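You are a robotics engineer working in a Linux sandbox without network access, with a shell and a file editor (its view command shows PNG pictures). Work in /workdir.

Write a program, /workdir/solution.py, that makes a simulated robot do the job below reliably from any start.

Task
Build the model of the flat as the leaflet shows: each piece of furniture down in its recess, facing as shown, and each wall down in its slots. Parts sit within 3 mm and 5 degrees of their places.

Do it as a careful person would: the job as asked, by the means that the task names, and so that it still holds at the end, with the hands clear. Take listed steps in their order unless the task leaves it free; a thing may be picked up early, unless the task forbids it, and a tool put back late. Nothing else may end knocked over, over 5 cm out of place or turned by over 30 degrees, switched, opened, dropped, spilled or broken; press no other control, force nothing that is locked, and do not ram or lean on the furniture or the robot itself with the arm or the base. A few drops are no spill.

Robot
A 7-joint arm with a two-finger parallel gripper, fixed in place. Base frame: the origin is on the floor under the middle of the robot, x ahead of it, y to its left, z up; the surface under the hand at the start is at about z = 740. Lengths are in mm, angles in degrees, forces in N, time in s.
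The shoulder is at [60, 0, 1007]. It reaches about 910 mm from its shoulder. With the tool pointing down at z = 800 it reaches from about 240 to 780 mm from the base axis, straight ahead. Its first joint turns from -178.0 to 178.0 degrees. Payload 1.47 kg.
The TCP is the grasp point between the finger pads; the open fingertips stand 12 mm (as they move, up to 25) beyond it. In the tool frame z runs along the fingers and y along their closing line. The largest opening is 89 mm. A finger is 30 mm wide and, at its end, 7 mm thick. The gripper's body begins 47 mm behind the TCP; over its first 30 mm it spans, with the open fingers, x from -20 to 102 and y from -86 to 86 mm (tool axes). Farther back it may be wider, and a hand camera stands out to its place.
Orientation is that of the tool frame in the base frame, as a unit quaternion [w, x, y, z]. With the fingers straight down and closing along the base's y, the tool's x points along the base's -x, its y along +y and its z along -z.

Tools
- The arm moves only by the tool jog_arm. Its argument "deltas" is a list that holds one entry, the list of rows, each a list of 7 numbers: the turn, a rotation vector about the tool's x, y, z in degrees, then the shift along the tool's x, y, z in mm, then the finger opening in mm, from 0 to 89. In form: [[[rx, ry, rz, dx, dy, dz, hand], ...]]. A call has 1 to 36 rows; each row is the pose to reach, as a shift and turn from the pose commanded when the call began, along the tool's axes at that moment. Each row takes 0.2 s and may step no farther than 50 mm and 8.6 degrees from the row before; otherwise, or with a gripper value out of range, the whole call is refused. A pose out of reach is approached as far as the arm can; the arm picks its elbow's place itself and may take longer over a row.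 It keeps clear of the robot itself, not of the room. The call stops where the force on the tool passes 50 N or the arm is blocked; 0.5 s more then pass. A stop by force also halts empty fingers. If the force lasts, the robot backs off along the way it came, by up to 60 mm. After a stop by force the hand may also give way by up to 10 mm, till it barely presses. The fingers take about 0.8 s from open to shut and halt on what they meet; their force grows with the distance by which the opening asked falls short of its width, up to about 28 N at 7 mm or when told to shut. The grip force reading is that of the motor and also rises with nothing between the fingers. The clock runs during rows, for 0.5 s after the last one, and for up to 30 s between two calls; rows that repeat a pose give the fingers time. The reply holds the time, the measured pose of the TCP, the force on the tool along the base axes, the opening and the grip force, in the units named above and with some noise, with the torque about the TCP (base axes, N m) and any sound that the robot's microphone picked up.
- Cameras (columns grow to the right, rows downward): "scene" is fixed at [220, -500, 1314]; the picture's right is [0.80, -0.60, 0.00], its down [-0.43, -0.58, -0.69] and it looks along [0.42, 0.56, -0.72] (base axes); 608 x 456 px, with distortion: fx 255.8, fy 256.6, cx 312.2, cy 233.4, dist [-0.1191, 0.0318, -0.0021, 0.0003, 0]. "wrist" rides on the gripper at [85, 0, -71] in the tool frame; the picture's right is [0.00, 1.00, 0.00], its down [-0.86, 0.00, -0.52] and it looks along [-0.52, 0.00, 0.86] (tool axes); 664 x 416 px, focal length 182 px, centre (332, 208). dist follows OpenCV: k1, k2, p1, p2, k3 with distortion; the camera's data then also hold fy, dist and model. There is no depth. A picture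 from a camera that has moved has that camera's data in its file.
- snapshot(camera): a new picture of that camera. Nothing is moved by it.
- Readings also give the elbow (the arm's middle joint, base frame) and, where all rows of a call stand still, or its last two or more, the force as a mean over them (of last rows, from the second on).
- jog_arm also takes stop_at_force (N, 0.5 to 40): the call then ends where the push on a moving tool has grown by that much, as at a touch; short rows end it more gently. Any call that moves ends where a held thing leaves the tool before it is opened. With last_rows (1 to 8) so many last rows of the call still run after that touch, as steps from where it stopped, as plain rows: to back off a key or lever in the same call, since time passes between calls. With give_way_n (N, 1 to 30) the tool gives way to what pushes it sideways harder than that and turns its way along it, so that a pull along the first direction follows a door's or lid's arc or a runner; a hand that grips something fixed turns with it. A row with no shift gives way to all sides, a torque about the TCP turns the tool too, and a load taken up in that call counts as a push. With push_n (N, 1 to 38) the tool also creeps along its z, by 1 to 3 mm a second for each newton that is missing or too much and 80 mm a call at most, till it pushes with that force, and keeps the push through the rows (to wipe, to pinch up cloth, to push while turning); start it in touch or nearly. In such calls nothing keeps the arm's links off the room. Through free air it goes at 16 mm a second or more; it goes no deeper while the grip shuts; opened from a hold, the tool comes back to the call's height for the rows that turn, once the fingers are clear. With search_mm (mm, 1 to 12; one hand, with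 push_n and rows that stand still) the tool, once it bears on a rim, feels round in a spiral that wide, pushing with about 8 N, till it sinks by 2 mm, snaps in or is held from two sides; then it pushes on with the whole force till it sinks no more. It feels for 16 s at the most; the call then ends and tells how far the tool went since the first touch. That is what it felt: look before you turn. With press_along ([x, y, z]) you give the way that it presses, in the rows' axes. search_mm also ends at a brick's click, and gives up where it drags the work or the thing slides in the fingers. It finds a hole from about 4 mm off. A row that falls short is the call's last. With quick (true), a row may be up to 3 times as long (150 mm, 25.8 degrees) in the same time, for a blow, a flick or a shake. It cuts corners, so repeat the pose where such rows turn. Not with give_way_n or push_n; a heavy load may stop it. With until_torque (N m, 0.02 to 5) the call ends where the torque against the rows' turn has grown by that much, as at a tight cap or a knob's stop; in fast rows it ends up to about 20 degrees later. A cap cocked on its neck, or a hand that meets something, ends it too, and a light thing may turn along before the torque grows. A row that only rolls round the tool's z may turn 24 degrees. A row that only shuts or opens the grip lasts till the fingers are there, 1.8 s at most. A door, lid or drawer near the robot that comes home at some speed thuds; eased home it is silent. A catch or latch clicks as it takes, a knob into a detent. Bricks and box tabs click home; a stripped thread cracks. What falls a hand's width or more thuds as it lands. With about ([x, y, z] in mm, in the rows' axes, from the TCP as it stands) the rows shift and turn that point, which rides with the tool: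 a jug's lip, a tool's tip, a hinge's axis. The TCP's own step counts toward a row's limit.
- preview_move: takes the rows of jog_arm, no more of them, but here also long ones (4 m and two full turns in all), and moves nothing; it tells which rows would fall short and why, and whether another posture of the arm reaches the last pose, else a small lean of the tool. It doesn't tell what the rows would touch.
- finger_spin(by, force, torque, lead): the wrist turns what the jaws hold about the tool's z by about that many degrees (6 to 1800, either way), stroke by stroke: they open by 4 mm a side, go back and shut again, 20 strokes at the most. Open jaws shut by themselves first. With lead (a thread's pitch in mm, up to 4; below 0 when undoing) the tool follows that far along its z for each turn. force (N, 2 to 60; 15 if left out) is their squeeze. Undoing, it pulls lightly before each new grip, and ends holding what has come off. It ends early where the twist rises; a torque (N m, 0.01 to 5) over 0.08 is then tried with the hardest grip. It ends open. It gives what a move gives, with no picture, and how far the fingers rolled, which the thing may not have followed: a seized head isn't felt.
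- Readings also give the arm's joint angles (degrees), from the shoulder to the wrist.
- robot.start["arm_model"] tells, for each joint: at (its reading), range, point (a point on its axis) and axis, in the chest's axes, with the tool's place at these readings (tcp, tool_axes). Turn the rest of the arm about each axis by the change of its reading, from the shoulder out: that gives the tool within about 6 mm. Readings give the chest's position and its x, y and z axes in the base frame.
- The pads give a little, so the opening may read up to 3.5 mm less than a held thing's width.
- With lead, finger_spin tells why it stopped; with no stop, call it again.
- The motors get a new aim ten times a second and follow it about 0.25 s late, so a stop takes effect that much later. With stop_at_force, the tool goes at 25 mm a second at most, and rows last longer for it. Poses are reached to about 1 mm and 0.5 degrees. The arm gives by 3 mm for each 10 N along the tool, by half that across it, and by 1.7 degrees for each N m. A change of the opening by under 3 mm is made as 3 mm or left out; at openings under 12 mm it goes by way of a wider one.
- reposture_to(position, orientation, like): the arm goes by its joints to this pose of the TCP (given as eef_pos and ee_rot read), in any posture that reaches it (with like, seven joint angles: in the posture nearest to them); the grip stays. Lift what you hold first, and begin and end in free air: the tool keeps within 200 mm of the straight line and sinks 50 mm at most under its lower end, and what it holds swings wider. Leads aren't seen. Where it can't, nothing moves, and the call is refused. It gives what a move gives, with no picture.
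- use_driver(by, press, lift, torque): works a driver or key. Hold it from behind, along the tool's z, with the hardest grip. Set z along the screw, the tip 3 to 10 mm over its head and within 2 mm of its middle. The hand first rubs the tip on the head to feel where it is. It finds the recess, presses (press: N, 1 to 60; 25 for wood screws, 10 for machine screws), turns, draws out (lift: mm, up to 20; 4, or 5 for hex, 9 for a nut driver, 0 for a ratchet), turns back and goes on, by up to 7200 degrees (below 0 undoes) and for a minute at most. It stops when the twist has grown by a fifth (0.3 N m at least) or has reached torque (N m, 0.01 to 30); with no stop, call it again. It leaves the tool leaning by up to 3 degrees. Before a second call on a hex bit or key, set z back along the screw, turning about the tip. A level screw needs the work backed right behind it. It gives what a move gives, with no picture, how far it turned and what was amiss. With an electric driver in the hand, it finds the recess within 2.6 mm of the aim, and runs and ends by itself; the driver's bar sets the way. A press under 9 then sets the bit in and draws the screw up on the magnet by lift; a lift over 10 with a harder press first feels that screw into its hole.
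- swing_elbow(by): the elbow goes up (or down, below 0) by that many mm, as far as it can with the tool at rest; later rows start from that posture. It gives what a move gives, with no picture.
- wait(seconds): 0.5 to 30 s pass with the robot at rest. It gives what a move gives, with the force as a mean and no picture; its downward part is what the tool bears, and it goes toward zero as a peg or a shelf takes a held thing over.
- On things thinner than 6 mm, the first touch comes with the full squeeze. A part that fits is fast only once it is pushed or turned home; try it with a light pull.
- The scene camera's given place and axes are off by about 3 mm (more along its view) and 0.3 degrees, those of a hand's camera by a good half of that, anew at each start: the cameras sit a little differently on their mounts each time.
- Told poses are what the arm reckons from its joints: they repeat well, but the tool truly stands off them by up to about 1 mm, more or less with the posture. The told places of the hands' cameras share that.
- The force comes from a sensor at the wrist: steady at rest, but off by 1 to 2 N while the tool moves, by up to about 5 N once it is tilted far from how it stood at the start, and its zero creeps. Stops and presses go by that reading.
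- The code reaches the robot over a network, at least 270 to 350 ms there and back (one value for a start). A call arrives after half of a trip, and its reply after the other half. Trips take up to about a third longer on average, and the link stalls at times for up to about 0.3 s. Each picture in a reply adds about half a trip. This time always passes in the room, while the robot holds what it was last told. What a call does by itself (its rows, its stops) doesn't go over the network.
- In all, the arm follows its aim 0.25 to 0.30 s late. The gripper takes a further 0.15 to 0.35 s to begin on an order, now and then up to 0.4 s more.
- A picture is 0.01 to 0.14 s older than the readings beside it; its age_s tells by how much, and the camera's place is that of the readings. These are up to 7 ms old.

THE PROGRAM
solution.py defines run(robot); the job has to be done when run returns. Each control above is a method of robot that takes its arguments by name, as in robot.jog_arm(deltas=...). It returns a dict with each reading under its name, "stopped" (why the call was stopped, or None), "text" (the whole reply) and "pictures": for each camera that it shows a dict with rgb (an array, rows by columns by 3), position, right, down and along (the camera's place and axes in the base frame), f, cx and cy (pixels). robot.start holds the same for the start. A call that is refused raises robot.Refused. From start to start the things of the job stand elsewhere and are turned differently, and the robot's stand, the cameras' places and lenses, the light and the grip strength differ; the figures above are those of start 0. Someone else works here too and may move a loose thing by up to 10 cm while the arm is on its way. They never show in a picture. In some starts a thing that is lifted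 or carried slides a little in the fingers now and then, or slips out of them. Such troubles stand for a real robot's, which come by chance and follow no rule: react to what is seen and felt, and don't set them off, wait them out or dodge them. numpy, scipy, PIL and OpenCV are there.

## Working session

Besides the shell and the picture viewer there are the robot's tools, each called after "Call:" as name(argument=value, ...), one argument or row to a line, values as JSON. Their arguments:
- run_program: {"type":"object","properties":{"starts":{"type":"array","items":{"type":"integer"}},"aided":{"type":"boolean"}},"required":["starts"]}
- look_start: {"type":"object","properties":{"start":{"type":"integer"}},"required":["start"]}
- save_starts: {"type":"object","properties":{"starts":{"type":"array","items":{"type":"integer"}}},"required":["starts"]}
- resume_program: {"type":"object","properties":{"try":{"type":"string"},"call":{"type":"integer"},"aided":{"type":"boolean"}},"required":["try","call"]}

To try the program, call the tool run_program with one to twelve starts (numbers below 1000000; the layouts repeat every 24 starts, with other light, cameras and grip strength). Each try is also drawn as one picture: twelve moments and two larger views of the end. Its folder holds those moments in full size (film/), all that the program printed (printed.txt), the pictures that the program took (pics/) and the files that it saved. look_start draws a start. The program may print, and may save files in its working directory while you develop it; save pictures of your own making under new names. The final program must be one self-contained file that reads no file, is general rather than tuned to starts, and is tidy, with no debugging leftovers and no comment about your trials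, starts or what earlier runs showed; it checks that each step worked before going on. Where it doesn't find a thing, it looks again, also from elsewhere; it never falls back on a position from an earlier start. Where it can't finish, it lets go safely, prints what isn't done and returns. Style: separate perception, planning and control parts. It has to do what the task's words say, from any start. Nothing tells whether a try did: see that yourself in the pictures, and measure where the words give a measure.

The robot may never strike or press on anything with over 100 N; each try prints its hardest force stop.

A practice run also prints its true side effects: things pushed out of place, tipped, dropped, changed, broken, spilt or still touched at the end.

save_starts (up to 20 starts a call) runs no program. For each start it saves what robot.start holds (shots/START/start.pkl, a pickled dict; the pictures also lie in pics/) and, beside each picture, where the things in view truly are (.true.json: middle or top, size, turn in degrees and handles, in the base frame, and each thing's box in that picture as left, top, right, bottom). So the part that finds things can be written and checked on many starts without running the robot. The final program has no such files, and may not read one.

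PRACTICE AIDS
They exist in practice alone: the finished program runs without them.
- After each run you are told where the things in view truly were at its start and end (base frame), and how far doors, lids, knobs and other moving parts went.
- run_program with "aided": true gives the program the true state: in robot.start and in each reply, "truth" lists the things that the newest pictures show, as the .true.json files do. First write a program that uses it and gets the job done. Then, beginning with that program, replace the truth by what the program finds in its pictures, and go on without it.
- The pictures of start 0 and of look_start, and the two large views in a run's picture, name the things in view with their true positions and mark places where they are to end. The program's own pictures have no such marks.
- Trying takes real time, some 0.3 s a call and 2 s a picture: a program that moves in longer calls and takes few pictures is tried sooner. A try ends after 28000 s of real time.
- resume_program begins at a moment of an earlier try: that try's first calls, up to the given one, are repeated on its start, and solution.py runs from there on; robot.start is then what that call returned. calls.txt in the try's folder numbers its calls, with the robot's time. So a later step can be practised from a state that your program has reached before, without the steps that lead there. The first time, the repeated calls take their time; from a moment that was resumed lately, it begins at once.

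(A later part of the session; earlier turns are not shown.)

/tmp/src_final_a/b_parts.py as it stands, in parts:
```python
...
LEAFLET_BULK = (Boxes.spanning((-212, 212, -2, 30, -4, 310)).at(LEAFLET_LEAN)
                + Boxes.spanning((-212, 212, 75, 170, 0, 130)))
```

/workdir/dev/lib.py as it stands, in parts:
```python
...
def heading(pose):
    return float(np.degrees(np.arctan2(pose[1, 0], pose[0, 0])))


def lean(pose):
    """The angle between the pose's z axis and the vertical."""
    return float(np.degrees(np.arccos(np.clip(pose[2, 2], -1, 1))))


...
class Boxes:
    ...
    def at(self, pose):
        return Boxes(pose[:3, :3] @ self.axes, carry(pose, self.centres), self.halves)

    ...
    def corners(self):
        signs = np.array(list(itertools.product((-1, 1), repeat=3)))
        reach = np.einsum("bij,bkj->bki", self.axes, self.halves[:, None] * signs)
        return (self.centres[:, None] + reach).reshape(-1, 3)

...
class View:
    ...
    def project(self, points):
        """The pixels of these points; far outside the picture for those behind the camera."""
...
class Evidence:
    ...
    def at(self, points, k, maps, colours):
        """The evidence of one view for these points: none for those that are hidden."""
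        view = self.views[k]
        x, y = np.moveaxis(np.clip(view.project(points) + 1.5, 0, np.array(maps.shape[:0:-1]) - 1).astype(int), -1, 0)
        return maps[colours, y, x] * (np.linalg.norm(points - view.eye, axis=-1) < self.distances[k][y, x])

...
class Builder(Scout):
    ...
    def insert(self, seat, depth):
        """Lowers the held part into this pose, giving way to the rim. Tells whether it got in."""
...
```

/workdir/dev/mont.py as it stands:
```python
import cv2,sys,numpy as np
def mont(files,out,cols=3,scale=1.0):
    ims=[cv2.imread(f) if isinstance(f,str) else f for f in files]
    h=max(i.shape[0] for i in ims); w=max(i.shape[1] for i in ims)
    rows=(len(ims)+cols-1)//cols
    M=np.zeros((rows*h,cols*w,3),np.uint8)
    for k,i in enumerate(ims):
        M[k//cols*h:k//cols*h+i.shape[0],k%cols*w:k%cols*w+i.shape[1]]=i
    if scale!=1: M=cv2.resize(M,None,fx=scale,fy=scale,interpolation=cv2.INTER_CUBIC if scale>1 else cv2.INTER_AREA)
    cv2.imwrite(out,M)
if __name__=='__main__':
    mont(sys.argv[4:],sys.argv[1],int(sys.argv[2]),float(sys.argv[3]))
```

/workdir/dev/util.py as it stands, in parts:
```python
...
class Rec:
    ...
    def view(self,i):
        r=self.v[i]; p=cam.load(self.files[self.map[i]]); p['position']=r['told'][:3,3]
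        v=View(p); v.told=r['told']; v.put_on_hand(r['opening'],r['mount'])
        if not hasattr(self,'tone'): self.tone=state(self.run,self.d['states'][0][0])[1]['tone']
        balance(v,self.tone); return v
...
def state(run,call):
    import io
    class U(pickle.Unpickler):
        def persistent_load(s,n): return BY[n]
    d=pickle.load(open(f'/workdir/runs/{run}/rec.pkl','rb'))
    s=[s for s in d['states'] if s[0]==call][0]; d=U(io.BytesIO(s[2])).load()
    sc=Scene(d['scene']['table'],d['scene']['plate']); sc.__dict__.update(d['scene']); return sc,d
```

```bash
cd /workdir; cat dev/x_rec.py; cat dev/util.py; cat build.sh; cat src/d_scene.py; cat src/d_spotting.py
```

```text
# ---- development recorder
import pickle, sys as _sys, traceback, time as _time
_REC = dict(views=[], fits=[], states=[])
_fit_pose, _look, _run, _step = fit_pose, Arm.look, run, Builder.step
_names = {id(p.shape): p.name for p in PARTS}
_calls = [0]
class _P(pickle.Pickler):
    def persistent_id(self, o):
        return o.name if isinstance(o, Part) else None
def _dump(b):
    import io
    f = io.BytesIO()
    _P(f).dump(dict(scene=b.scene.__dict__, tone=b.tone, faced=b.faced, fallen=b.fallen, mount=b.arm.mount, offsets=b.arm.offsets, aim=b.arm.aim, ask=b.arm.ask))
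    return f.getvalue()
class _Enough(BaseException): pass
def _step2(self, part):
    if _time.time() - _T0 > globals().get("_LIMIT", 3300): raise _Enough()
    if self.hold is None:
        _REC["states"].append((_calls[0], part.name, _dump(self))); log("  @call", _calls[0], "cpu", round(_time.process_time()), "wall", round(_time.time() - _T0))
    return _step(self, part)
def _look2(self, camera="wrist"):
    v = _look(self, camera)
    if camera == "wrist":
        v.index = len(_REC["views"]); _REC["views"].append(dict(told=v.told, opening=self.opening, mount=self.mount, focal=v.focal, centre=v.centre, call=_calls[0]))
        log("  view", v.index) if _VIEWLOG else None
    return v
_VIEWLOG = True
_TRUTH, _B = [None], [None]
_update, _hinit, _binit = Hold.update, Hold.__init__, Builder.__init__
def _say_truth(h, view):
    T = _TRUTH[0]
    if not T: return
    T = T["things"] if isinstance(T, dict) else T
    t = [t for t in T if t["name"][6:] == h.part.name]
    if not t: return log("  TRUTH none")
    t = t[0]; _REC.setdefault("truth", {})[view.index] = t; P = view.tool @ h.pose; c = carry(P, h.part.shape.hull.centres[0])
    log("  TRUTH-est in tool axes", (np.array(t["centre"]) - c) @ view.tool[:3, :3], "yaw", round(wrap(t["yaw"] - heading(P)), 1), "tilt", t["tilt"], "est", round(lean(P), 1), "h", t["foot_top_z"][1] - t["foot_top_z"][0])
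def _update2(self, view, screens):
    _REC.setdefault("holds", []).append((self.part.name, view.index, self.pose.copy(), True, (screens.axes, screens.centres, screens.halves)))
    r = _update(self, view, screens); _say_truth(self, view); return r
def _hinit2(self, part, pose, opening, view, screens):
    _REC.setdefault("holds", []).append((part.name, view.index, pose.copy(), None, (screens.axes, screens.centres, screens.halves)))
    _hinit(self, part, pose, opening, view, screens); _say_truth(self, view)
Hold.update, Hold.__init__ = _update2, _hinit2
_survey = Builder.survey
def _survey2(self):
    blob = globals().get("_RESUME")
    if blob is None: return _survey(self)
    import io, base64
    class U(pickle.Unpickler):
        def persistent_load(s, n): return [p for p in PARTS if p.name == n][0]
    d = U(io.BytesIO(base64.b64decode(blob))).load()
    self.scene = Scene(d["scene"]["table"], d["scene"]["plate"]); self.scene.__dict__.update(d["scene"])
    self.tone, self.faced, self.fallen = d["tone"], d["faced"], d["fallen"]
    self.arm.mount, self.arm.offsets, self.arm.aim, self.arm.ask = d["mount"], d["offsets"], d["aim"], d["ask"]
    _calls[0] = _RESUME_CALL
Builder.survey = _survey2
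def fit_pose(shape, pose, views, slack, screens=Boxes(), *a, **k):
    f = _fit_pose(shape, pose, views, slack, screens, *a, **k)
    names = [fr.name for fr in traceback.extract_stack()][-6:-1]
    if "spot" not in names and "examine_both_ways" not in names:
        _REC["fits"].append(dict(name=_names.get(id(shape), type(shape).__name__), by=names, views=[getattr(v, "index", None) for v in views], pose=pose, out=f.pose, share=f.share, screens=(screens.axes, screens.centres, screens.halves)))
    return f
Arm.look, Builder.step = _look2, _step2
class _Counting:
    def __init__(self, r): self._r = r
    def __getattr__(self, k):
        a = getattr(self._r, k)
        if k in ("start", "Refused"): return a
        def f(*x, **y):
            _calls[0] += 1
            r = a(*x, **y)
            if k == "snapshot": _TRUTH[0] = r.get("truth")
            return r
        return f
def run(robot):
    global _T0
    _T0 = _time.time(); _LOG[0] = open("log.txt", "w")
    try:
        _run(_Counting(robot))
    except _Enough:
        log("TROUBLE out of time")
    except BaseException:
        log(traceback.format_exc()); raise
    finally:
        pickle.dump(_REC, open("rec.pkl", "wb"))
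import sys; sys.path.insert(0,'/workdir/dev')
from lib import *
import cam, json, glob, pickle, time
from mont import mont
np.set_printoptions(precision=2,suppress=True,linewidth=220)
def wview(p,opening=89,off=0,mount=np.eye(4)):
    v=View(dict(p,position=p['position']-off)); v.put_on_hand(opening,mount); return v
def draw(view,items,screens=Boxes(),scale=2):
    im=cv2.resize(view.rgb[:,:,::-1].copy(),None,fx=scale,fy=scale,interpolation=cv2.INTER_CUBIC)
    for sh,po in items:
        P=carry(po,sh.edge_points); P=P[view.sees(P,screens+sh.blocks.grown(-.05).at(po))]
        for u in (view.project(P)+.5)*scale-.5: cv2.circle(im,(int(round(u[0]*16)),int(round(u[1]*16))),12,(0,0,255),-1,cv2.LINE_AA,4)
    return im
def face(view,pose,o,ex,ey,xr,yr,res,grid=True):
    xs=np.arange(xr[0],xr[1],res); ys=np.arange(yr[1],yr[0],-res)
    X=carry(pose,np.array(o)+xs[None,:,None]*np.array(ex)+ys[:,None,None]*np.array(ey))
    uv=view.project(X).astype('f4'); im=cv2.remap(view.rgb[:,:,::-1].copy(),uv[...,0],uv[...,1],cv2.INTER_CUBIC)
    if grid:
        for x in range(int(np.ceil(xr[0]/10))*10,int(xr[1])+1,10):
            for y in range(int(np.ceil(yr[0]/10))*10,int(yr[1])+1,10):
                cv2.drawMarker(im,(int(round((x-xr[0])/res)),int(round((yr[1]-y)/res))),(0,0,255) if x or y else (255,0,255),0,5)
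    return im
def truth0(s):
    T={}
    for c in ['scene','wrist']:
        for t in json.load(open(f'/workdir/shots/{s%24}/pics/000_{c}.true.json'))['things']: T[t['name'][6:]]=shift(*t['centre'][:2],t['foot_top_z'][0])@turn(z=t['yaw'])
    return T
import re,os
def load_survey(run):
    f=f'/workdir/runs/{run}/survey.pkl'
    if os.path.exists(f): return pickle.load(open(f,'rb'))
    txt=open(f'/workdir/runs/{run}/printed.txt').read().strip().split('\n')
    off=np.array(json.loads(txt[-1]))
    V=[wview(p,89,off) for p in cam.wrists(run)]
    sc=View(cam.load(f'/workdir/runs/{run}/pics/000_scene.png'))
    _,P0=find_plate(sc,766)
    P0=fit_pose(PLATE,P0,V[3:6],[.01,.01,3,8,8,.01],windows=(8,6,4,2)).pose
    vs=[];ss=[]
    for v in V:
        ft=fit_pose(PLATE,P0,[v],[1,1,1,5,5,5],windows=(5,3,2,1.5))
        if ft.count>300 and ft.share>.8: vs.append(v);ss.append(inverse(v.pose)@ft.pose)
    M,P=calibrate_mount(vs,ss,766)
    res=np.array([untwist(inverse(P)@v.told@M@s) for v,s in zip(vs,ss)])
    M2,P2=calibrate_mount(vs,ss,None)
    print(run,len(vs),untwist(M),untwist(P)[2:5],'rms',res.std(0),'free z',round(P2[2,3],2))
    for v in V: v.pose=v.told@M
    pickle.dump((V,sc,P),open(f,'wb')); return V,sc,P
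RUNS=sorted(os.path.basename(d) for d in glob.glob('/workdir/runs/013_*'))
def layout(run): return int(run.split('start')[1])%24
class Rec:
    def __init__(self,run):
        self.run=run; d=pickle.load(open(f'/workdir/runs/{run}/rec.pkl','rb')); self.v=d['views']; self.fits=d['fits']; self.d=d
        self.files=sorted(glob.glob(f'/workdir/runs/{run}/pics/*wrist.png'),key=lambda f:int(os.path.basename(f).split('_')[0]))
        self.map={}
        pos=np.array([json.load(open(f[:-4]+'.json'))['position'] for f in self.files])
        j=0
        for i,v in enumerate(self.v):
            dist=np.linalg.norm(pos[j:]-v['told'][:3,3],axis=1); ok=np.nonzero(dist<1.6)[0]
            k=j+ok[0]
            while k+1<len(pos) and np.linalg.norm(pos[k+1]-pos[k])<0.3 and False: k+=1
            self.map[i]=k; j=k+1
    def view(self,i):
        r=self.v[i]; p=cam.load(self.files[self.map[i]]); p['position']=r['told'][:3,3]
        v=View(p); v.told=r['told']; v.put_on_hand(r['opening'],r['mount'])
        if not hasattr(self,'tone'): self.tone=state(self.run,self.d['states'][0][0])[1]['tone']
        balance(v,self.tone); return v
BY={p.name:p for p in PARTS}
def crop(view,items,centre,half=60,scale=4,screens=Boxes(),dots=True):
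    u=view.project(np.array([centre]))[0]; x0,y0=(u-half).astype(int)
    M=np.float32([[scale,0,(-x0+.5)*scale-.5],[0,scale,(-y0+.5)*scale-.5]])
    im=cv2.warpAffine(view.rgb[:,:,::-1].copy(),M,(2*half*scale,)*2,flags=cv2.INTER_CUBIC)
    for (sh,po),col in zip(items,[(0,0,255),(0,255,0),(255,0,255)]):
        P=carry(po,sh.edge_points); P=P[view.sees(P,screens+sum((s.blocks.grown(-.05).at(p) for s,p in items),Boxes()))]
        for q in (view.project(P)-[x0,y0]+.5)*scale-.5: cv2.circle(im,(int(round(q[0]*16)),int(round(q[1]*16))),16,col,-1,cv2.LINE_AA,4)
    return im
def events(R):
    """per part: list of fits in order"""
    E=[];cur=None
    for f in R.fits:
        by=f['by']
        if f['name'] in BY and ('pick' in by or 'seat' in by):
            if cur is None or cur['name']!=f['name'] or ('sight' in by and cur['grip'] is not None): cur=dict(name=f['name'],sight=[],grip=None,hold=[],plate=[],seated=None); E.append(cur)
            if 'sight' in by: cur['sight'].append(f)
            elif by[-1]=='pick': cur['grip']=f
            elif by[-1]=='check_hold': cur['hold'].append(f)
            elif by[-1]=='seat': cur['seated']=f
        elif f['name']=='Assembly': cur['plate'].append(f)
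    return [e for e in E if e['grip'] is not None]
def state(run,call):
    import io
    class U(pickle.Unpickler):
        def persistent_load(s,n): return BY[n]
    d=pickle.load(open(f'/workdir/runs/{run}/rec.pkl','rb'))
    s=[s for s in d['states'] if s[0]==call][0]; d=U(io.BytesIO(s[2])).load()
    sc=Scene(d['scene']['table'],d['scene']['plate']); sc.__dict__.update(d['scene']); return sc,d
#!/bin/bash
# ./build.sh [extras]   dev build;   ./build.sh final   strips the log lines
cd /workdir; cat $(ls src/*.py | LC_ALL=C sort) > /tmp/all.py
cat /tmp/all.py dev/x_log.py > dev/lib.py
if [ "$1" = final ]; then grep -v '^ *log(' /tmp/all.py > solution.py; else cat dev/lib.py "$@" > solution.py; fi


# ======================================================================================
# Perception: what is known of the table
# ======================================================================================

TABLE_AREA = (-630, 630, -215, 485)
WHOLE_TABLE = (-660, 660, -260, 480)
TABLE_TOP = -PLATE_SIZE[2]
ROOM = Boxes.spanning((*TABLE_AREA, TABLE_TOP - 40, TABLE_TOP), (-900, 900, 490, 600, -100, 900),
                      (690, 800, -900, 600, -100, 900))
# The robot's column, its stand and the pole on the stand, in the base frame.
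ROBOT_BODY = Boxes.spanning((-10, 130, -70, 70, 0, 1070), (-140, 175, -140, 220, 0, 740),
                            (-135, -75, 135, 195, 0, 1500))


@dataclass
class Scene:
    """Where things are. The table's frame is where the plate stood at first, and `flooring` is
    how its top looked then.

    A part is loose (with its pose), seated (with its pose on the plate), lost (with the pose
    in which it was last seen), in the hand, or not seen yet. Each wall has its place in the rack.
    `mishaps` are the poses of the hand in which it couldn't take hold.
    """
    table: np.ndarray
    plate: np.ndarray
    leaflet: np.ndarray = None
    flooring: np.ndarray = None
    rack: np.ndarray = None
    loose: dict = field(default_factory=dict)
    seated: dict = field(default_factory=dict)
    lost: dict = field(default_factory=dict)
    racked: dict = field(default_factory=dict)
    mishaps: list = field(default_factory=list)
    surveyed: bool = False

    def poses(self):
        return {**self.loose, **{part: self.plate @ seat for part, seat in self.seated.items()}}

    def note(self, part, pose):
        """The part lies loose in this pose."""
        self.forget(part)
        self.loose[part] = pose

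    def lose(self, part, pose):
        self.forget(part)
        self.lost[part] = pose

    def forget(self, part):
        for known in (self.loose, self.seated, self.lost):
            known.pop(part, None)

    def on_table(self, part, pose):
        """Whether the part rests squarely on the table in this pose."""
        underside = carry(inverse(self.table) @ pose, part.shape.hull.corners())[:, 2].min()
        return abs(underside - TABLE_TOP) < 3 and np.abs(pose[2, :3]).max() > 0.999

    def in_rack(self):
        """The walls that stand in their rows, or did when they were last seen."""
        known = {**self.loose, **self.lost}
        return [part for part, place in self.racked.items()
                if part in known and abs((inverse(self.rack @ place) @ known[part])[1:3, 3]).max() < 4]

    def astray(self):
        """The loose parts that aren't where they could stay, the walls first."""
        return [part for part in WALLS + FURNITURE if part in self.loose and part not in self.in_rack()
                and (part.is_wall or not self.on_table(part, self.loose[part]))]

    def seated_near(self, part, reach):
        """The seated parts within this distance of a loose one, the nearest first."""
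        hulls = {other: other.shape.hull.at(pose) for other, pose in self.poses().items()}
        gaps = {other: hulls[other].gap(hulls[part], reach + 1) for other in self.seated}
        return sorted((other for other in gaps if gaps[other] < reach), key=gaps.get)

    def parts(self, *without):
        return sum((part.shape.blocks.at(pose) for part, pose in self.poses().items()
                    if part not in without), Boxes())

    def stands(self):
        return sum((boxes.at(pose) for boxes, pose in [(LEAFLET_BULK, self.leaflet), (RACK.blocks, self.rack)]
                    if pose is not None), Boxes())

    def floors(self):
        return ROOM.at(self.table) + PLATE.hull.at(self.plate)

    def screens(self, *without):
        """What may hide a thing from a camera."""
        return self.parts(*without) + self.stands() + PLATE.hull.grown(-0.05).at(self.plate)

    def obstacles(self):
        lost = [part.shape.blocks.at(pose) for part, pose in self.lost.items()]
        return sum(lost, self.parts() + self.stands() + self.floors() + ROBOT_BODY)

    def unsure(self):
        """Where things may stand that haven't been seen yet, or have been moved since."""
        if not self.surveyed:
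            return (Boxes.spanning((*TABLE_AREA, TABLE_TOP, TABLE_TOP + 110)).at(self.table)
                    + LEAFLET_BULK.grown(15).at(self.leaflet))
        floor = self.table[2, 3] + TABLE_TOP
        places = [(pose, 110, part.shape.size[2] - 12) for part, pose in {**self.loose, **self.lost}.items()
                  if not part.is_wall]
        places += [(pose, 170, 190) for part, pose in self.lost.items() if part.is_wall and part not in self.in_rack()]
        return Boxes.spanning(*[[*np.c_[pose[:2, 3] - reach, pose[:2, 3] + reach].ravel(), floor, floor + height]
                                for pose, reach, height in places])


# ======================================================================================
# Perception: the parts, loose, held and seated
# ======================================================================================

def examine_both_ways(shape, pose, views, screens):
    return max((examine(shape, spun(shape, pose, yaw), views, screens) for yaw in (0, 180)),
               key=lambda sighting: sighting.score)


def spot(parts, views, scene, area):
    """Adds to the scene those of the parts that stand upright in an area of the table, the surest first."""
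    while views:
        screens = scene.screens()
        ground = Ground(views, scene.table, area, screens)
        found = [(examine_both_ways(part.shape, pose, views, screens), part)
                 for part in parts if part not in scene.poses()
                 for pose in search(part.shape, ground, TABLE_TOP, screens, 4)]
        log("   spot", [(p.name[-6:], round(s.edges, 2), round(s.colours, 2), round(s.pixels)) for s, p in sorted(found, key=lambda q: -q[0].score)[:6]])
        found = sorted([pair for pair in found if pair[0].score > 0.55 and pair[0].pixels > 120],
                       key=lambda pair: -pair[0].score)
        known = len(scene.loose)
        for sighting, part in found:
            if (part not in scene.loose and sighting.score > found[0][0].score - 0.12
                    and part.shape.hull.at(sighting.pose).gap(scene.parts(), 1) > -2):
                scene.note(part, sighting.pose)
        if len(scene.loose) == known:
            return


def has_gone(part, scene, view):
    """Whether the view shows the part's place, and shows it without the part."""
    pose, screens = scene.loose[part], scene.screens(part)
    match, pixels = colour_match(part.shape, pose, [view], screens)
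    return pixels > 250 and match < 0.35 and examine(part.shape, pose, [view], screens, windows=(3, 1.5)).edges < 0.6


def examine_rack(pose, rows, views, scene):
    """How well the rack's own block is seen in this pose, with walls in these of its rows."""
    screens = scene.parts(*scene.in_rack()) + PLATE.hull.at(scene.plate) + boards(rows).grown([6, 6, 0]).at(pose)
    return examine(RACK, pose, views, screens, STANDING)


def boards(rows):
    return Boxes.spanning(*[(-length / 2, length / 2, y - 3, y + 3, 0, 100) for length, y in rows])


def find_rack(views, scene, area, rows):
    """The pose of the rack, from the tops of the walls in those of its rows that are full."""
    tops = Shape([("slate", -length / 2, length / 2, y - 3, y + 3, 99, 100) for length, y in rows], step=3.0)
    screens = scene.parts(*scene.in_rack()) + PLATE.hull.at(scene.plate)
    ground = Ground(views, scene.table, area, screens)
    poses = [examine(tops, pose, views, screens, STANDING, (6, 4, 3)).pose
             for pose in search(tops, ground, TABLE_TOP + RACK_LIFT, screens, 3)]
    sightings = [examine(tops, slide_to_ends(rows, pose, views, screens), views, screens, STANDING) for pose in poses]
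    log("  rack", [(round(s.score, 2), round(examine_rack(s.pose, rows, views, scene).score, 2)) for s in sightings])
    return max(sightings, key=lambda seen: seen.score + examine_rack(seen.pose, rows, views, scene).score, default=None)


def slide_to_ends(rows, pose, views, screens, reach=40):
    """Shifts walls, each (length, y), lengthwise till their dark tops end as in the pictures."""
    offsets, evidence = np.arange(-reach, reach + 1), 0
    for length, y in rows:
        xs = np.arange(-length / 2 - reach, length / 2 + reach) + 0.5
        points = carry(pose, np.c_[xs, 0 * xs + y, 0 * xs + 100.1])
        dark, weight = 0 * xs, 1e-3
        for view in views:
            tones = read_pixels(view.tones, view.project(points))
            sharp = view.sees(points, screens) * (200 / np.linalg.norm(points - view.eye, axis=1)) ** 4
            dark += sharp * (likeness(tones, "slate") - 0.55)
            weight += sharp
        evidence += np.convolve(dark / weight, np.ones(int(length)), "valid")
    return pose @ shift(x=offsets[np.argmax(evidence - 0.02 * np.abs(offsets))])


def slide_along(shape, pose, views, screens, reach=30):
    """Shifts a single wall lengthwise to where the views bear it out best."""
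    return max((pose @ shift(x=offset) for offset in sorted(range(-reach, reach + 1), key=abs)),
               key=lambda trial: tally(shape, trial, views, screens))


def examine_row(shape, place, views, screens):
    """A sighting of a wall in its row of the rack, where it may lean and may have shifted."""
    sightings = []
    for angle in (0, 3, -3, 6, -6):
        pose = place @ shift(z=RACK_DEPTH / 2) @ turn(x=angle) @ shift(z=-RACK_DEPTH / 2)
        pose = examine(shape, pose, views, screens, (0.01, 0.01, 1, 0.01, 1, 0.01)).pose
        sightings.append(examine(shape, slide_along(shape, pose, views, screens), views, screens, STANDING))
    return max(sightings, key=lambda sighting: sighting.score)


def openings_match(part, pose, views, screens):
    """How well a wall's doors and windows are where the pictures show them."""
    x, z = np.meshgrid(spread(part.shape.low[0] + 3, part.shape.high[0] - 3, 3), spread(30, 86, 4))
    points = np.c_[x.ravel(), 0 * x.ravel(), z.ravel()]
    colours, total, weight = part.shape.colour_at(points), 0.0, 1e-6
    for view in views:
        eye = carry(inverse(pose), view.eye)
        face = carry(pose, points + [0, 3 * np.sign(eye[1]), 0])
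        seen = view.sees(face, screens)
        if seen.any():
            tones = read_pixels(view.tones, view.project(face[seen]))
            white, pane = likeness(tones, "white", True), likeness(tones, "pane", True)
            area = abs(eye[1]) / np.linalg.norm(eye - points[seen], axis=1) ** 3 * 1e5
            total += area @ np.select([colours[seen] == "pane", colours[seen] == ""],
                                      [pane - white, 1 - pane - 2 * white], 0)
            weight += area.sum()
    return total / weight


def sort_walls(walls, rack, rows, views):
    """Which of the walls stands in which row of the rack, and which way round."""
    matches, poses = np.full((len(rows), len(walls)), -9.0), {}
    for (i, (length, y)), (j, part) in itertools.product(enumerate(rows), enumerate(walls)):
        if part.shape.size[0] == length:
            others = boards(rows[:i] + rows[i + 1:]).at(rack)
            ways = [rack @ shift(y=y) @ turn(z=yaw) for yaw in (0, 180)]
            matches[i, j], poses[i, j] = max(((openings_match(part, pose, views, others), pose) for pose in ways),
                                             key=lambda option: option[0])
    return {walls[j]: inverse(rack) @ poses[i, j] for i, j in zip(*linear_sum_assignment(-matches))}


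def handles_show(part, pose, view, screens):
    """How clearly handles stand out on the long face that is turned to the camera, and at
    what height. None where that face isn't seen well."""
    across, height = np.array(part.handles)[:, 0], part.handles[0][1]
    (end, front, top), eye = part.shape.high, carry(inverse(pose), view.eye)
    lowest = min(z for z in (height, top - height) if z > 20) - 4
    xs, zs = spread(2 - end, end - 2, 0.7), np.arange(lowest - 20, height + 4.1, 0.5)
    x, z = np.meshgrid(xs, zs)
    points = carry(pose, np.stack([x, np.full_like(x, np.sign(eye[1]) * (front + 0.7)), z], -1))
    if (abs(eye[1]) - front < 0.3 * np.linalg.norm(eye - height * UP)
            or not view.sees(points[::4, ::4].reshape(-1, 3), screens).all()):
        return None
    face, offsets = read_pixels(np.float32(view.rgb), view.project(points)), np.abs(xs[:, None] - across).min(1)
    contrast = ndimage.uniform_filter1d(face[:, offsets < 4].mean(1) - face[:, offsets > 6].mean(1), 5, axis=0)
    plain = zs < lowest - 4
    size = np.linalg.norm(contrast - np.median(contrast[plain], axis=0), axis=1)
    best = np.argmax(size * (zs > lowest))
    return size[best] / (1 + size[plain].mean()), zs[best]


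def locate_plate(views, scene, held):
    """The plate's exact pose in these views, or None where it isn't about where it was."""
    screens = (scene.parts() + held).grown(1.5) + scene.stands()
    best = Fit(scene.plate)
    for x, y in [(0, 0), (3, 0), (-3, 0), (0, 3), (0, -3), (5, 5), (-5, 5), (5, -5), (-5, -5)]:
        fit = fit_pose(PLATE, scene.plate @ shift(x, y), views, [0.4, 0.4, 1, 3, 3, 1], screens, (4, 3, 2, 1.5))
        if fit.share > best.share + 0.05:
            best = fit
        if best.share > 0.85 or fit.count < 60:
            break
    log("  plate", untwist(inverse(scene.plate) @ best.pose), best.count, best.share)
    if best.count < 60 and (best.count < 40 or best.share < 0.8):
        return scene.plate
    return best.pose if best.share > (0.5 if apart(best.pose, scene.plate)[0] < 1.5 else 0.6) else None


def find_moved_plate(views, scene):
    """The plate's pose by its rim, with what is seated on it, unless the known one fits about as well."""
    def fit_at(plate):
        screens = replace(scene, plate=plate).parts().grown(3) + scene.stands()
        return fit_pose(PLATE, plate, views, [0.01, 0.01, 3, 8, 8, 0.01], screens, (8, 6, 4, 2))

    x, y, _ = carry(inverse(scene.table), scene.plate[:3, 3])
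    ground = Ground(views, scene.table, (x - 330, x + 330, y - 330, y + 330), scene.stands())
    rims = [raised(rim, PLATE_SIZE[2]) for rim in search(PLATE_RIM, ground, TABLE_TOP, Boxes(), 1)]
    known = fit_at(scene.plate)
    fits = [fit_at(rim @ turn(z=180 * (rim[:3, 0] @ scene.plate[:3, 0] < 0))) for rim in rims]
    log("  plate again", known.share, [(fit.count, fit.share) for fit in fits])
    better = (fit.pose for fit in fits if fit.count > 150 and fit.share > max(0.55, known.share + 0.15))
    return next(better, scene.plate)


def gripped_pose(part, pose, views, screens):
    """The pose of a part that has just been gripped. The views from the way down tell its
    height, and the last one how the pads have shifted it."""
    if part.is_wall:
        return examine(part.shape, pose, views[-1:], screens, (0.01, 0.01, 2, 0.01, 2, 0.01), (3, 2, 1.5)).pose
    pose = examine(part.shape, pose, views, screens, (0.01, 0.01, 1, 2, 2, 1), (3, 2, 1.5)).pose
    return examine(part.shape, pose, views[-1:], screens, (0.01, 0.01, 2, 2, 2, 0.01), (3, 2, 1.5)).pose


def turned_pose(part, guesses, view, screens):
    """The pose in the hand of a part that was gripped askew, and may have turned in the fingers."""
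    sightings = [examine(part.shape, view.tool @ guess, [view], screens, PROPPED) for guess in guesses]
    log("  turned", [(round(s.edges, 2), untwist(inverse(view.tool @ g) @ s.pose)) for s, g in zip(sightings, guesses)])
    return inverse(view.tool) @ max(sightings, key=lambda sighting: sighting.score).pose


# The ways in which a part may slide between the pads, the plainest first: how far it may turn
# and shift in the tool's frame, and from which steps (x, z, turn) to start looking.
SLIDES = [
    ((0.05, 0.05, 0.1, 0.05, 0.2, 6), [(0, z, 0) for z in (0, 3, 6, 10, 15)]),
    ((0.05, 0.05, 0.1, 4, 0.2, 0.05), [(0, 0, 0)]),
    ((0.05, 4, 0.1, 4, 0.2, 6), list(itertools.product((0, -4, 4), (0, 6), (0, -7, 7, -15, 15)))),
]


class Hold:
    """A part in the hand: its pose in the tool's frame, kept up to date from the wrist camera."""

    def __init__(self, part, pose, opening, view, screens):
        self.part, self.pose, self.opening = part, pose, opening
        self.outline = as_seen(part.shape, view.tool @ pose, view, screens)
        log("  hold ref", len(self.outline.edge_points))

    def update(self, view, screens):
        """Follows a slide between the pads. Tells whether the part's pose in them is still known."""
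        if len(self.outline.edge_points) < 15:
            return True
        pose = self._unmoved(view, screens) if self.part.is_wall else self._followed(view, screens)
        if pose is not None:
            fit = fit_pose(self.outline, pose, [view], (0.03, 0.01, 0.3, 0.01, 0.5, 0.01), screens, (2, 1.5), view.tool)
            self.pose = inverse(view.tool) @ fit.pose
        return pose is not None

    def _unmoved(self, view, screens):
        """A wall is seen edge on: a slide shows, but not which way it went."""
        pose = view.tool @ self.pose
        fit = fit_pose(self.outline, pose, [view], (0.3, 0.01, 0.3, 0.05, 0.5, 8), screens, (3, 2, 1.5), view.tool)
        drop = (fit.pose - pose)[:3, 3] @ view.tool[:3, 2]
        log("  wall hold", drop, fit.share)
        return pose if abs(drop) < 2.5 and fit.share > 0.7 else None

    def _followed(self, view, screens):
        outline, count = self.outline, len(self.outline.edge_points)
        best = (tally(outline, view.tool @ self.pose, [view], screens), view.tool @ self.pose)
        for slack, steps in SLIDES:
            starts = [view.tool @ shift(x, 0, z) @ turn(y=angle) @ self.pose for x, z, angle in steps]
            poses = [fit_pose(outline, start, [view], slack, screens, frame=view.tool).pose for start in starts]
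            other = max(((tally(outline, pose, [view], screens), pose) for pose in poses), key=lambda pair: pair[0])
            if other[0] > best[0] + 7 + 0.05 * count:
                log("  SLID", untwist(inverse(view.tool) @ other[1] @ inverse(self.pose))[[1, 3, 5]], best[0], other[0])
                best = other
        log("  hold", best[0], "of", count)
        return best[1] if best[0] > 0.1 * count else None


def examine_seat(part, seat, views, scene):
    """A sighting of a part about its seat, and whether it is down in it."""
    shape, screens = part.shape, scene.screens(part)
    down = examine(shape, seat, views, screens, (1 if part.is_wall else 0.01, 0.01, 2, 2, 2, 0.01))
    tilts = [(0, 0), (0, 2), (0, -2)] if part.is_wall else [(0, 0), (10, 0), (-10, 0), (0, 4), (0, -4)]
    up = max((examine(shape, raised(seat, part.depth / (2 if any(tilt) else 1)) @ turn(*tilt), views, screens, PROPPED)
              for tilt in tilts), key=lambda sighting: sighting.edges)
    rise = carry(inverse(seat) @ up.pose, shape.hull.corners()[::2])[:, 2].max()
    offset = np.linalg.norm(carry(down.pose - seat, shape.hull.centres[0]))
    log("  seated", round(offset, 1), down.edges, down.colours, round(down.pixels), "up", round(rise, 1), up.edges)
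    if up.edges > down.edges + 0.1 and rise > 0.75 * RECESS_DEPTH:
        return up, False
    return down, offset < 3.5 and (down.edges > 0.55 or down.score > 0.43)
```

```bash
cd /workdir; cat dev/x_one.py | head -20; echo "_LIMIT = 330" > /tmp/x_lim.py; ./build.sh dev/x_rec.py /tmp/x_lim.py; tail -3 solution.py; sed -n 1,40p src/f_control.py
```

```text
def _build_w(self):
    self.survey()
    first = next(p for p in WALLS if p not in self.scene.seated)
    self.install(PARTS[:PARTS.index(first) + 1])
Builder.build = _build_w
_LIMIT = 2000
    finally:
        pickle.dump(_REC, open("rec.pkl", "wb"))
_LIMIT = 330


# ======================================================================================
# Control
# ======================================================================================

class Trouble(Exception):
    """A step didn't work."""


class Arm:
    """The arm's controls, in terms of poses in the base frame."""

    def __init__(self, robot):
        self.robot = robot
        self.mount, self.offsets, self.settled = np.eye(4), [], True
        self._note(robot.start)
        self.aim, self.ask = self.pose, self.opening

    def _note(self, reply):
        w, x, y, z = reply["ee_rot"]
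        self.pose = shift(*reply["eef_pos"])
        self.pose[:3, :3] = Rotation.from_quat([x, y, z, w]).as_matrix()
        self.opening, self.joints = reply["opening"], np.array(reply["joint angles"], float)
        self.force = np.array(reply.get("mean force", reply["force"]), float)
        self.text = reply["text"]
        self.stopped = reply["stopped"] or ("out of reach" if "out of reach" in self.text else None)
        log("    stop:", self.stopped[:110], self.force) if self.stopped else None
        if self.stopped and "left the tool" in self.stopped:
            self.aim = self.pose
            raise Trouble("the part slipped out of the fingers")

    def _aim_after_stop(self, path):
        """A touch leaves the aim on the path, as far along as the tool got."""
        if "row's line" not in self.text or self.stopped == "out of reach":
            return self.pose
        fine = [pose for a, b in zip(path, path[1:]) for pose in [a] + line(a, b, 0.1, 0.1)]
        return min(fine, key=lambda pose: np.linalg.norm((pose - self.pose)[:3, 3]))

    def follow(self, poses, per_call=18, **guards):
```

Call:
resume_program(
  try="065_start112",
  call=1,
  aided=false,
)

```text
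start 112: the program ran to its end; ended at 308 s after 123 calls; force stops 0; side effects: none; picture: runs/066_start112/film.png
truly, at the start (base frame, mm): model sofa middle [426.0, -346.0, 757.0], turned -139.0 degrees; model coffee table middle [619.0, -436.0, 751.0], turned 50.0 degrees; model tv unit middle [345.0, -451.0, 765.0], turned -9.0 degrees; model bed middle [461.0, -527.0, 760.0], turned -84.0 degrees; model bathtub middle [325.0, -367.0, 754.0], turned -33.0 degrees; model washstand middle [552.0, -471.0, 760.0], turned -122.0 degrees; model desk middle [444.0, -265.0, 765.0], turned 179.0 degrees; model kitchen island middle [568.0, -252.0, 761.0], turned 70.0 degrees; model kitchen counter middle [761.0, -291.0, 761.0], turned 160.0 degrees; model larder middle [581.0, -334.0, 783.0], turned 160.0 degrees; model wardrobe middle [552.0, -399.0, 781.0], turned -173.0 degrees; model long inner wall middle [510.0, 299.0, 798.0], turned -1.0 degrees; model short inner wall middle [509.0, 259.0, 798.0], turned -1.0 degrees; model entrance wall middle [511.0, 379.0, 798.0], turned -1.0 degrees; model side wall middle [510.0, 339.0, 798.0], turned -1.0 degrees; model back wall middle [512.0, 459.0, 798.0], turned -1.0 degrees
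truly, at the end (base frame, mm): model sofa middle [426.0, -346.0, 757.0], turned -139.0 degrees; model coffee table middle [619.0, -436.0, 751.0], turned 50.0 degrees; model tv unit middle [345.0, -451.0, 765.0], turned -9.0 degrees; model bed middle [461.0, -527.0, 760.0], turned -84.0 degrees; model bathtub middle [325.0, -367.0, 754.0], turned -33.0 degrees; model washstand middle [552.0, -471.0, 760.0], turned -122.0 degrees; model desk middle [444.0, -265.0, 765.0], turned 179.0 degrees; model kitchen island middle [568.0, -252.0, 761.0], turned 70.0 degrees; model kitchen counter middle [761.0, -291.0, 761.0], turned 160.0 degrees; model larder middle [581.0, -334.0, 783.0], turned 160.0 degrees; model wardrobe middle [552.0, -399.0, 781.0], turned -173.0 degrees; model long inner wall middle [510.0, 299.0, 798.0], turned -1.0 degrees; model short inner wall middle [509.0, 259.0, 798.0], turned -1.0 degrees; model entrance wall middle [511.0, 379.0, 798.0], turned -1.0 degrees; model side wall middle [510.0, 339.0, 798.0], turned -1.0 degrees; model back wall middle [512.0, 459.0, 798.0], turned -1.0 degrees
Setback: the kitchen counter can't be reached
Setback: the kitchen counter can't be reached
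Setback: the kitchen counter can't be reached
```

```bash
cd /workdir; grep -v "  view" runs/066_start112/log.txt | cut -c1-330 | head -80; cat > /tmp/q1.py <<'E'
import sys; sys.path.insert(0,'/workdir/dev')
from util import *
R=Rec('066_start112')
print([ (s[0],s[1]) for s in R.d['states']])
sc,d=state('066_start112',R.d['states'][0][0])
for p,po in sc.loose.items(): print(p.name, po[:3,3], round(heading(po),1), round(lean(po),1))
print('lost',sc.lost.keys()); print('leaflet',sc.leaflet[:3,3],heading(sc.leaflet), 'plate', sc.plate[:3,3], heading(sc.plate))
E
python /tmp/q1.py
```

```text
    stop: stopped in row 11: the force on the tool changed by as much as was asked; the commanded pose now lies on the r [-0.1 -0.1  0.4]
mount [-0.15  0.09  0.04 -0.37 -0.14 -1.3 ] 5 felt 767.2 plate [-89.86 468.11   0.04 767.1 ] leaflet [-27.9   99.53 150.15]
  rack [(np.float64(0.75), np.float64(0.6)), (np.float64(0.64), np.float64(0.33)), (np.float64(0.31), np.float64(0.14))]
walls [('long ', 180.0, 60.0), ('short', 180.0, 100.0), ('side ', 180.0, 20.0), ('entra', 180.0, -20.0), ('balco', 180.0, -60.0), ('back ', -0.0, -100.0)]
   spot [('larder', 0.81, np.float64(0.82), 3152), ('desk', 0.76, np.float64(0.8), 3071), ('v unit', 0.7, np.float64(0.8), 2527), ('sofa', 0.66, np.float64(0.83), 6269), ('athtub', 0.82, np.float64(0.66), 3484), ('bed', 0.7, np.float64(0.71), 3756)]
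   spot [(' table', 0.84, np.float64(0.73), 707), ('rdrobe', 0.66, np.float64(0.66), 3230), ('hstand', 0.58, np.float64(0.6), 1109), (' table', 0.37, np.float64(0.67), 242), (' table', 0.28, np.float64(0.67), 821), (' table', 0.39, np.float64(0.47), 230)]
   spot [('rdrobe', 0.66, np.float64(0.66), 3230), ('hstand', 0.58, np.float64(0.6), 1109), ('hstand', 0.32, np.float64(0.38), 290), ('hstand', 0.26, np.float64(0.38), 321), ('island', 0.23, np.float64(0.39), 2735), ('rdrobe', 0.19, np.float64(0.39), 2657)]
   spot [('island', 0.23, np.float64(0.39), 2735), ('island', 0.23, np.float64(0.33), 1741), ('island', 0.18, np.float64(0.37), 1160), ('ounter', 0.1, np.float64(0.45), 3841), ('ounter', 0.18, np.float64(0.36), 4125), ('ounter', 0.2, np.float64(0.33), 1509)]
   spot [('island', 0.16, np.float64(0.52), 1334), ('ounter', 0.26, np.float64(0.4), 6493), ('ounter', 0.24, np.float64(0.35), 3534), ('island', 0.19, np.float64(0.39), 2950), ('island', 0.09, np.float64(0.36), 1225), ('ounter', 0.1, np.float64(0.33), 1144)]
missing ['kitchen counter', 'kitchen island']
kitchen counter
  @call 74 cpu 58 wall 163
   spot [('ounter', 0.36, np.float64(0.39), 2132), ('ounter', 0.12, np.float64(0.52), 948), ('ounter', 0.3, np.float64(0.33), 2020), ('ounter', 0.18, np.float64(0.3), 2986)]
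   spot [('ounter', 0.15, np.float64(0.46), 1672), ('ounter', 0.19, np.float64(0.38), 2887), ('ounter', 0.14, np.float64(0.41), 3724), ('ounter', 0.1, np.float64(0.43), 3431)]
   places [(np.float64(0.64), 708.0, 151.0, 762.0), (np.float64(0.48), 749.0, -284.0, 762.0)]
   fallen 0.25 0.52 0.49 2
   fallen 0.25 0.52 0.49 1
   fallen 0.96 0.86 0.19 1
   fallen 0.96 0.86 0.19 2
  found again kitchen counter [  -0.     -0.    160.26  768.57 -292.37  739.76]
TROUBLE the kitchen counter can't be reached
kitchen counter
  @call 109 cpu 117 wall 268
   places [(np.float64(0.62), 833.0, -182.0, 762.0), (np.float64(0.13), 558.0, -83.0, 847.0)]
   fallen 0.8 0.9 0.54 1
   fallen 0.85 0.89 0.53 6
  found again kitchen counter [  -0.     -0.    160.    761.48 -290.85  739.87]
TROUBLE the kitchen counter can't be reached
kitchen counter
  @call 116 cpu 155 wall 328
   places [(np.float64(0.61), 787.0, -301.0, 767.0), (np.float64(0.49), 846.0, -111.0, 767.0)]
   fallen 0.8 0.91 0.62 1
   fallen 0.8 0.91 0.62 1
  found again kitchen counter [  -0.     -0.    160.03  761.64 -290.5   739.92]
TROUBLE the kitchen counter can't be reached
kitchen island
TROUBLE out of time
[(74, 'kitchen counter'), (109, 'kitchen counter'), (116, 'kitchen counter')]
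short inner wall [509.03 259.98 747.83] -0.6 0.0
long inner wall [509.43 299.98 747.82] -0.6 0.0
side wall [509.83 339.97 747.82] -0.6 0.0
entrance wall [510.23 379.97 747.81] -0.6 0.0
balcony wall [510.63 419.97 747.81] -0.6 0.0
back wall [511.03 459.97 747.8 ] 179.4 0.0
larder [ 580.61 -333.9   739.81] 159.9 0.0
desk [ 444.49 -264.24  740.14] 178.9 0.0
tv unit [ 346.26 -451.35  739.46] -8.9 0.0
sofa [ 425.89 -345.72  739.62] -139.1 0.0
bathtub [ 325.27 -367.54  739.17] 146.7 0.0
bed [ 461.21 -526.93  739.75] -84.8 0.0
coffee table [ 618.11 -436.17  739.79] -89.9 0.0
wardrobe [ 553.02 -398.39  739.93] -173.7 0.0
washstand [ 552.28 -471.08  739.87] 58.0 0.0
lost dict_keys([])
leaflet [618.5  -99.13 739.98] -117.76204723399245 plate [468.11   0.04 767.1 ] -89.86088375915257
```

```bash
cd /workdir; grep -n "def find_leaflet" -A48 src/d_finding.py; grep -n "LEAFLET" src/b_*.py; grep -n "LEAFLET_BULK =" -B8 -A8 src/b_parts.py; cat > /tmp/q2.py <<'E'
import sys; sys.path.insert(0,'/workdir/dev')
from util import *
R=Rec('066_start112')
sc,d=state('066_start112',R.d['states'][0][0])
ims=[]
for i in [0,1,2,3,4,6]:
    v=R.view(i); im=v.rgb[:,:,::-1].copy()
    C=LEAFLET_BULK.at(sc.leaflet).corners().reshape(-1,3)
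    for u in v.project(C):
        if np.all(np.abs(u)<3000): cv2.circle(im,(int(u[0]),int(u[1])),3,(0,0,255),-1)
    ims.append(im)
cv2.imwrite('/tmp/m.png',np.vstack([np.hstack(ims[i:i+2]) for i in (0,2,4)]))
E
python /tmp/q2.py
```

```text
203:def find_leaflet(views, plate):
204-    """The pose of the leaflet's foot, from where its paper ends and the table begins."""
205-    x, z = spread(-205, 205, 16), spread(5, 130, 16)
206-    foot, sides = np.c_[x, 0 * x, 0 * x], np.r_[np.c_[0 * z + 210, 0 * z, z], np.c_[0 * z - 210, 0 * z, z]]
207-    outward = np.sign(sides) * [7, 0, 0]
208-    paper = carry(LEAFLET_LEAN, np.r_[foot + 7 * UP, sides - outward])
209-    table = np.r_[foot - [0, 7, 0], carry(LEAFLET_LEAN, sides + outward)]
210-    points, signs = np.r_[paper, table], np.repeat([-1, 1], len(paper))
211-    places = np.array(list(itertools.product(np.arange(-300, 301, 8), np.arange(150, 400, 6), [-PLATE_SIZE[2]])))
212-    greens = [likeness(view.tones, "table") * ~view.covered(view.hand) for view in views]
213-    best = (-np.inf, None)
214-    for yaw in np.arange(-30, 31, 2):
215-        trial = carry(plate, places[:, None] + carry(turn(z=yaw), points))
216-        match = sum(read_pixels(np.pad(green, 1), view.project(trial) + 1) @ signs
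217-                    for view, green in zip(views, greens))
218-        if match.max() > best[0]:
219-            best = (match.max(), plate @ shift(*places[match.argmax()]) @ turn(z=yaw))
220-    return best[1]
src/b_parts.py:121:LEAFLET_LEAN = turn(x=-30)
src/b_parts.py:122:LEAFLET_BULK = (Boxes.spanning((-212, 212, -2, 30, -4, 310)).at(LEAFLET_LEAN)
114-         (0, 123, 0), (0, 180)),
115-]
116-FURNITURE = [part for part in PARTS if not part.is_wall]
117-WALLS = [part for part in PARTS if part.is_wall]
118-RACK_LIFT, RACK_DEPTH = 8.0, 24.0
119-RACK_ROWS = [(110, 100), (238, 60), (238, 20), (238, -20), (312, -60), (312, -100)]
120-RACK = Shape([("walnut", -108, 108, -120, 120, -RACK_LIFT, RACK_DEPTH)], step=6.0)
121-LEAFLET_LEAN = turn(x=-30)
122:LEAFLET_BULK = (Boxes.spanning((-212, 212, -2, 30, -4, 310)).at(LEAFLET_LEAN)
123-                + Boxes.spanning((-212, 212, 75, 170, 0, 130)))
```

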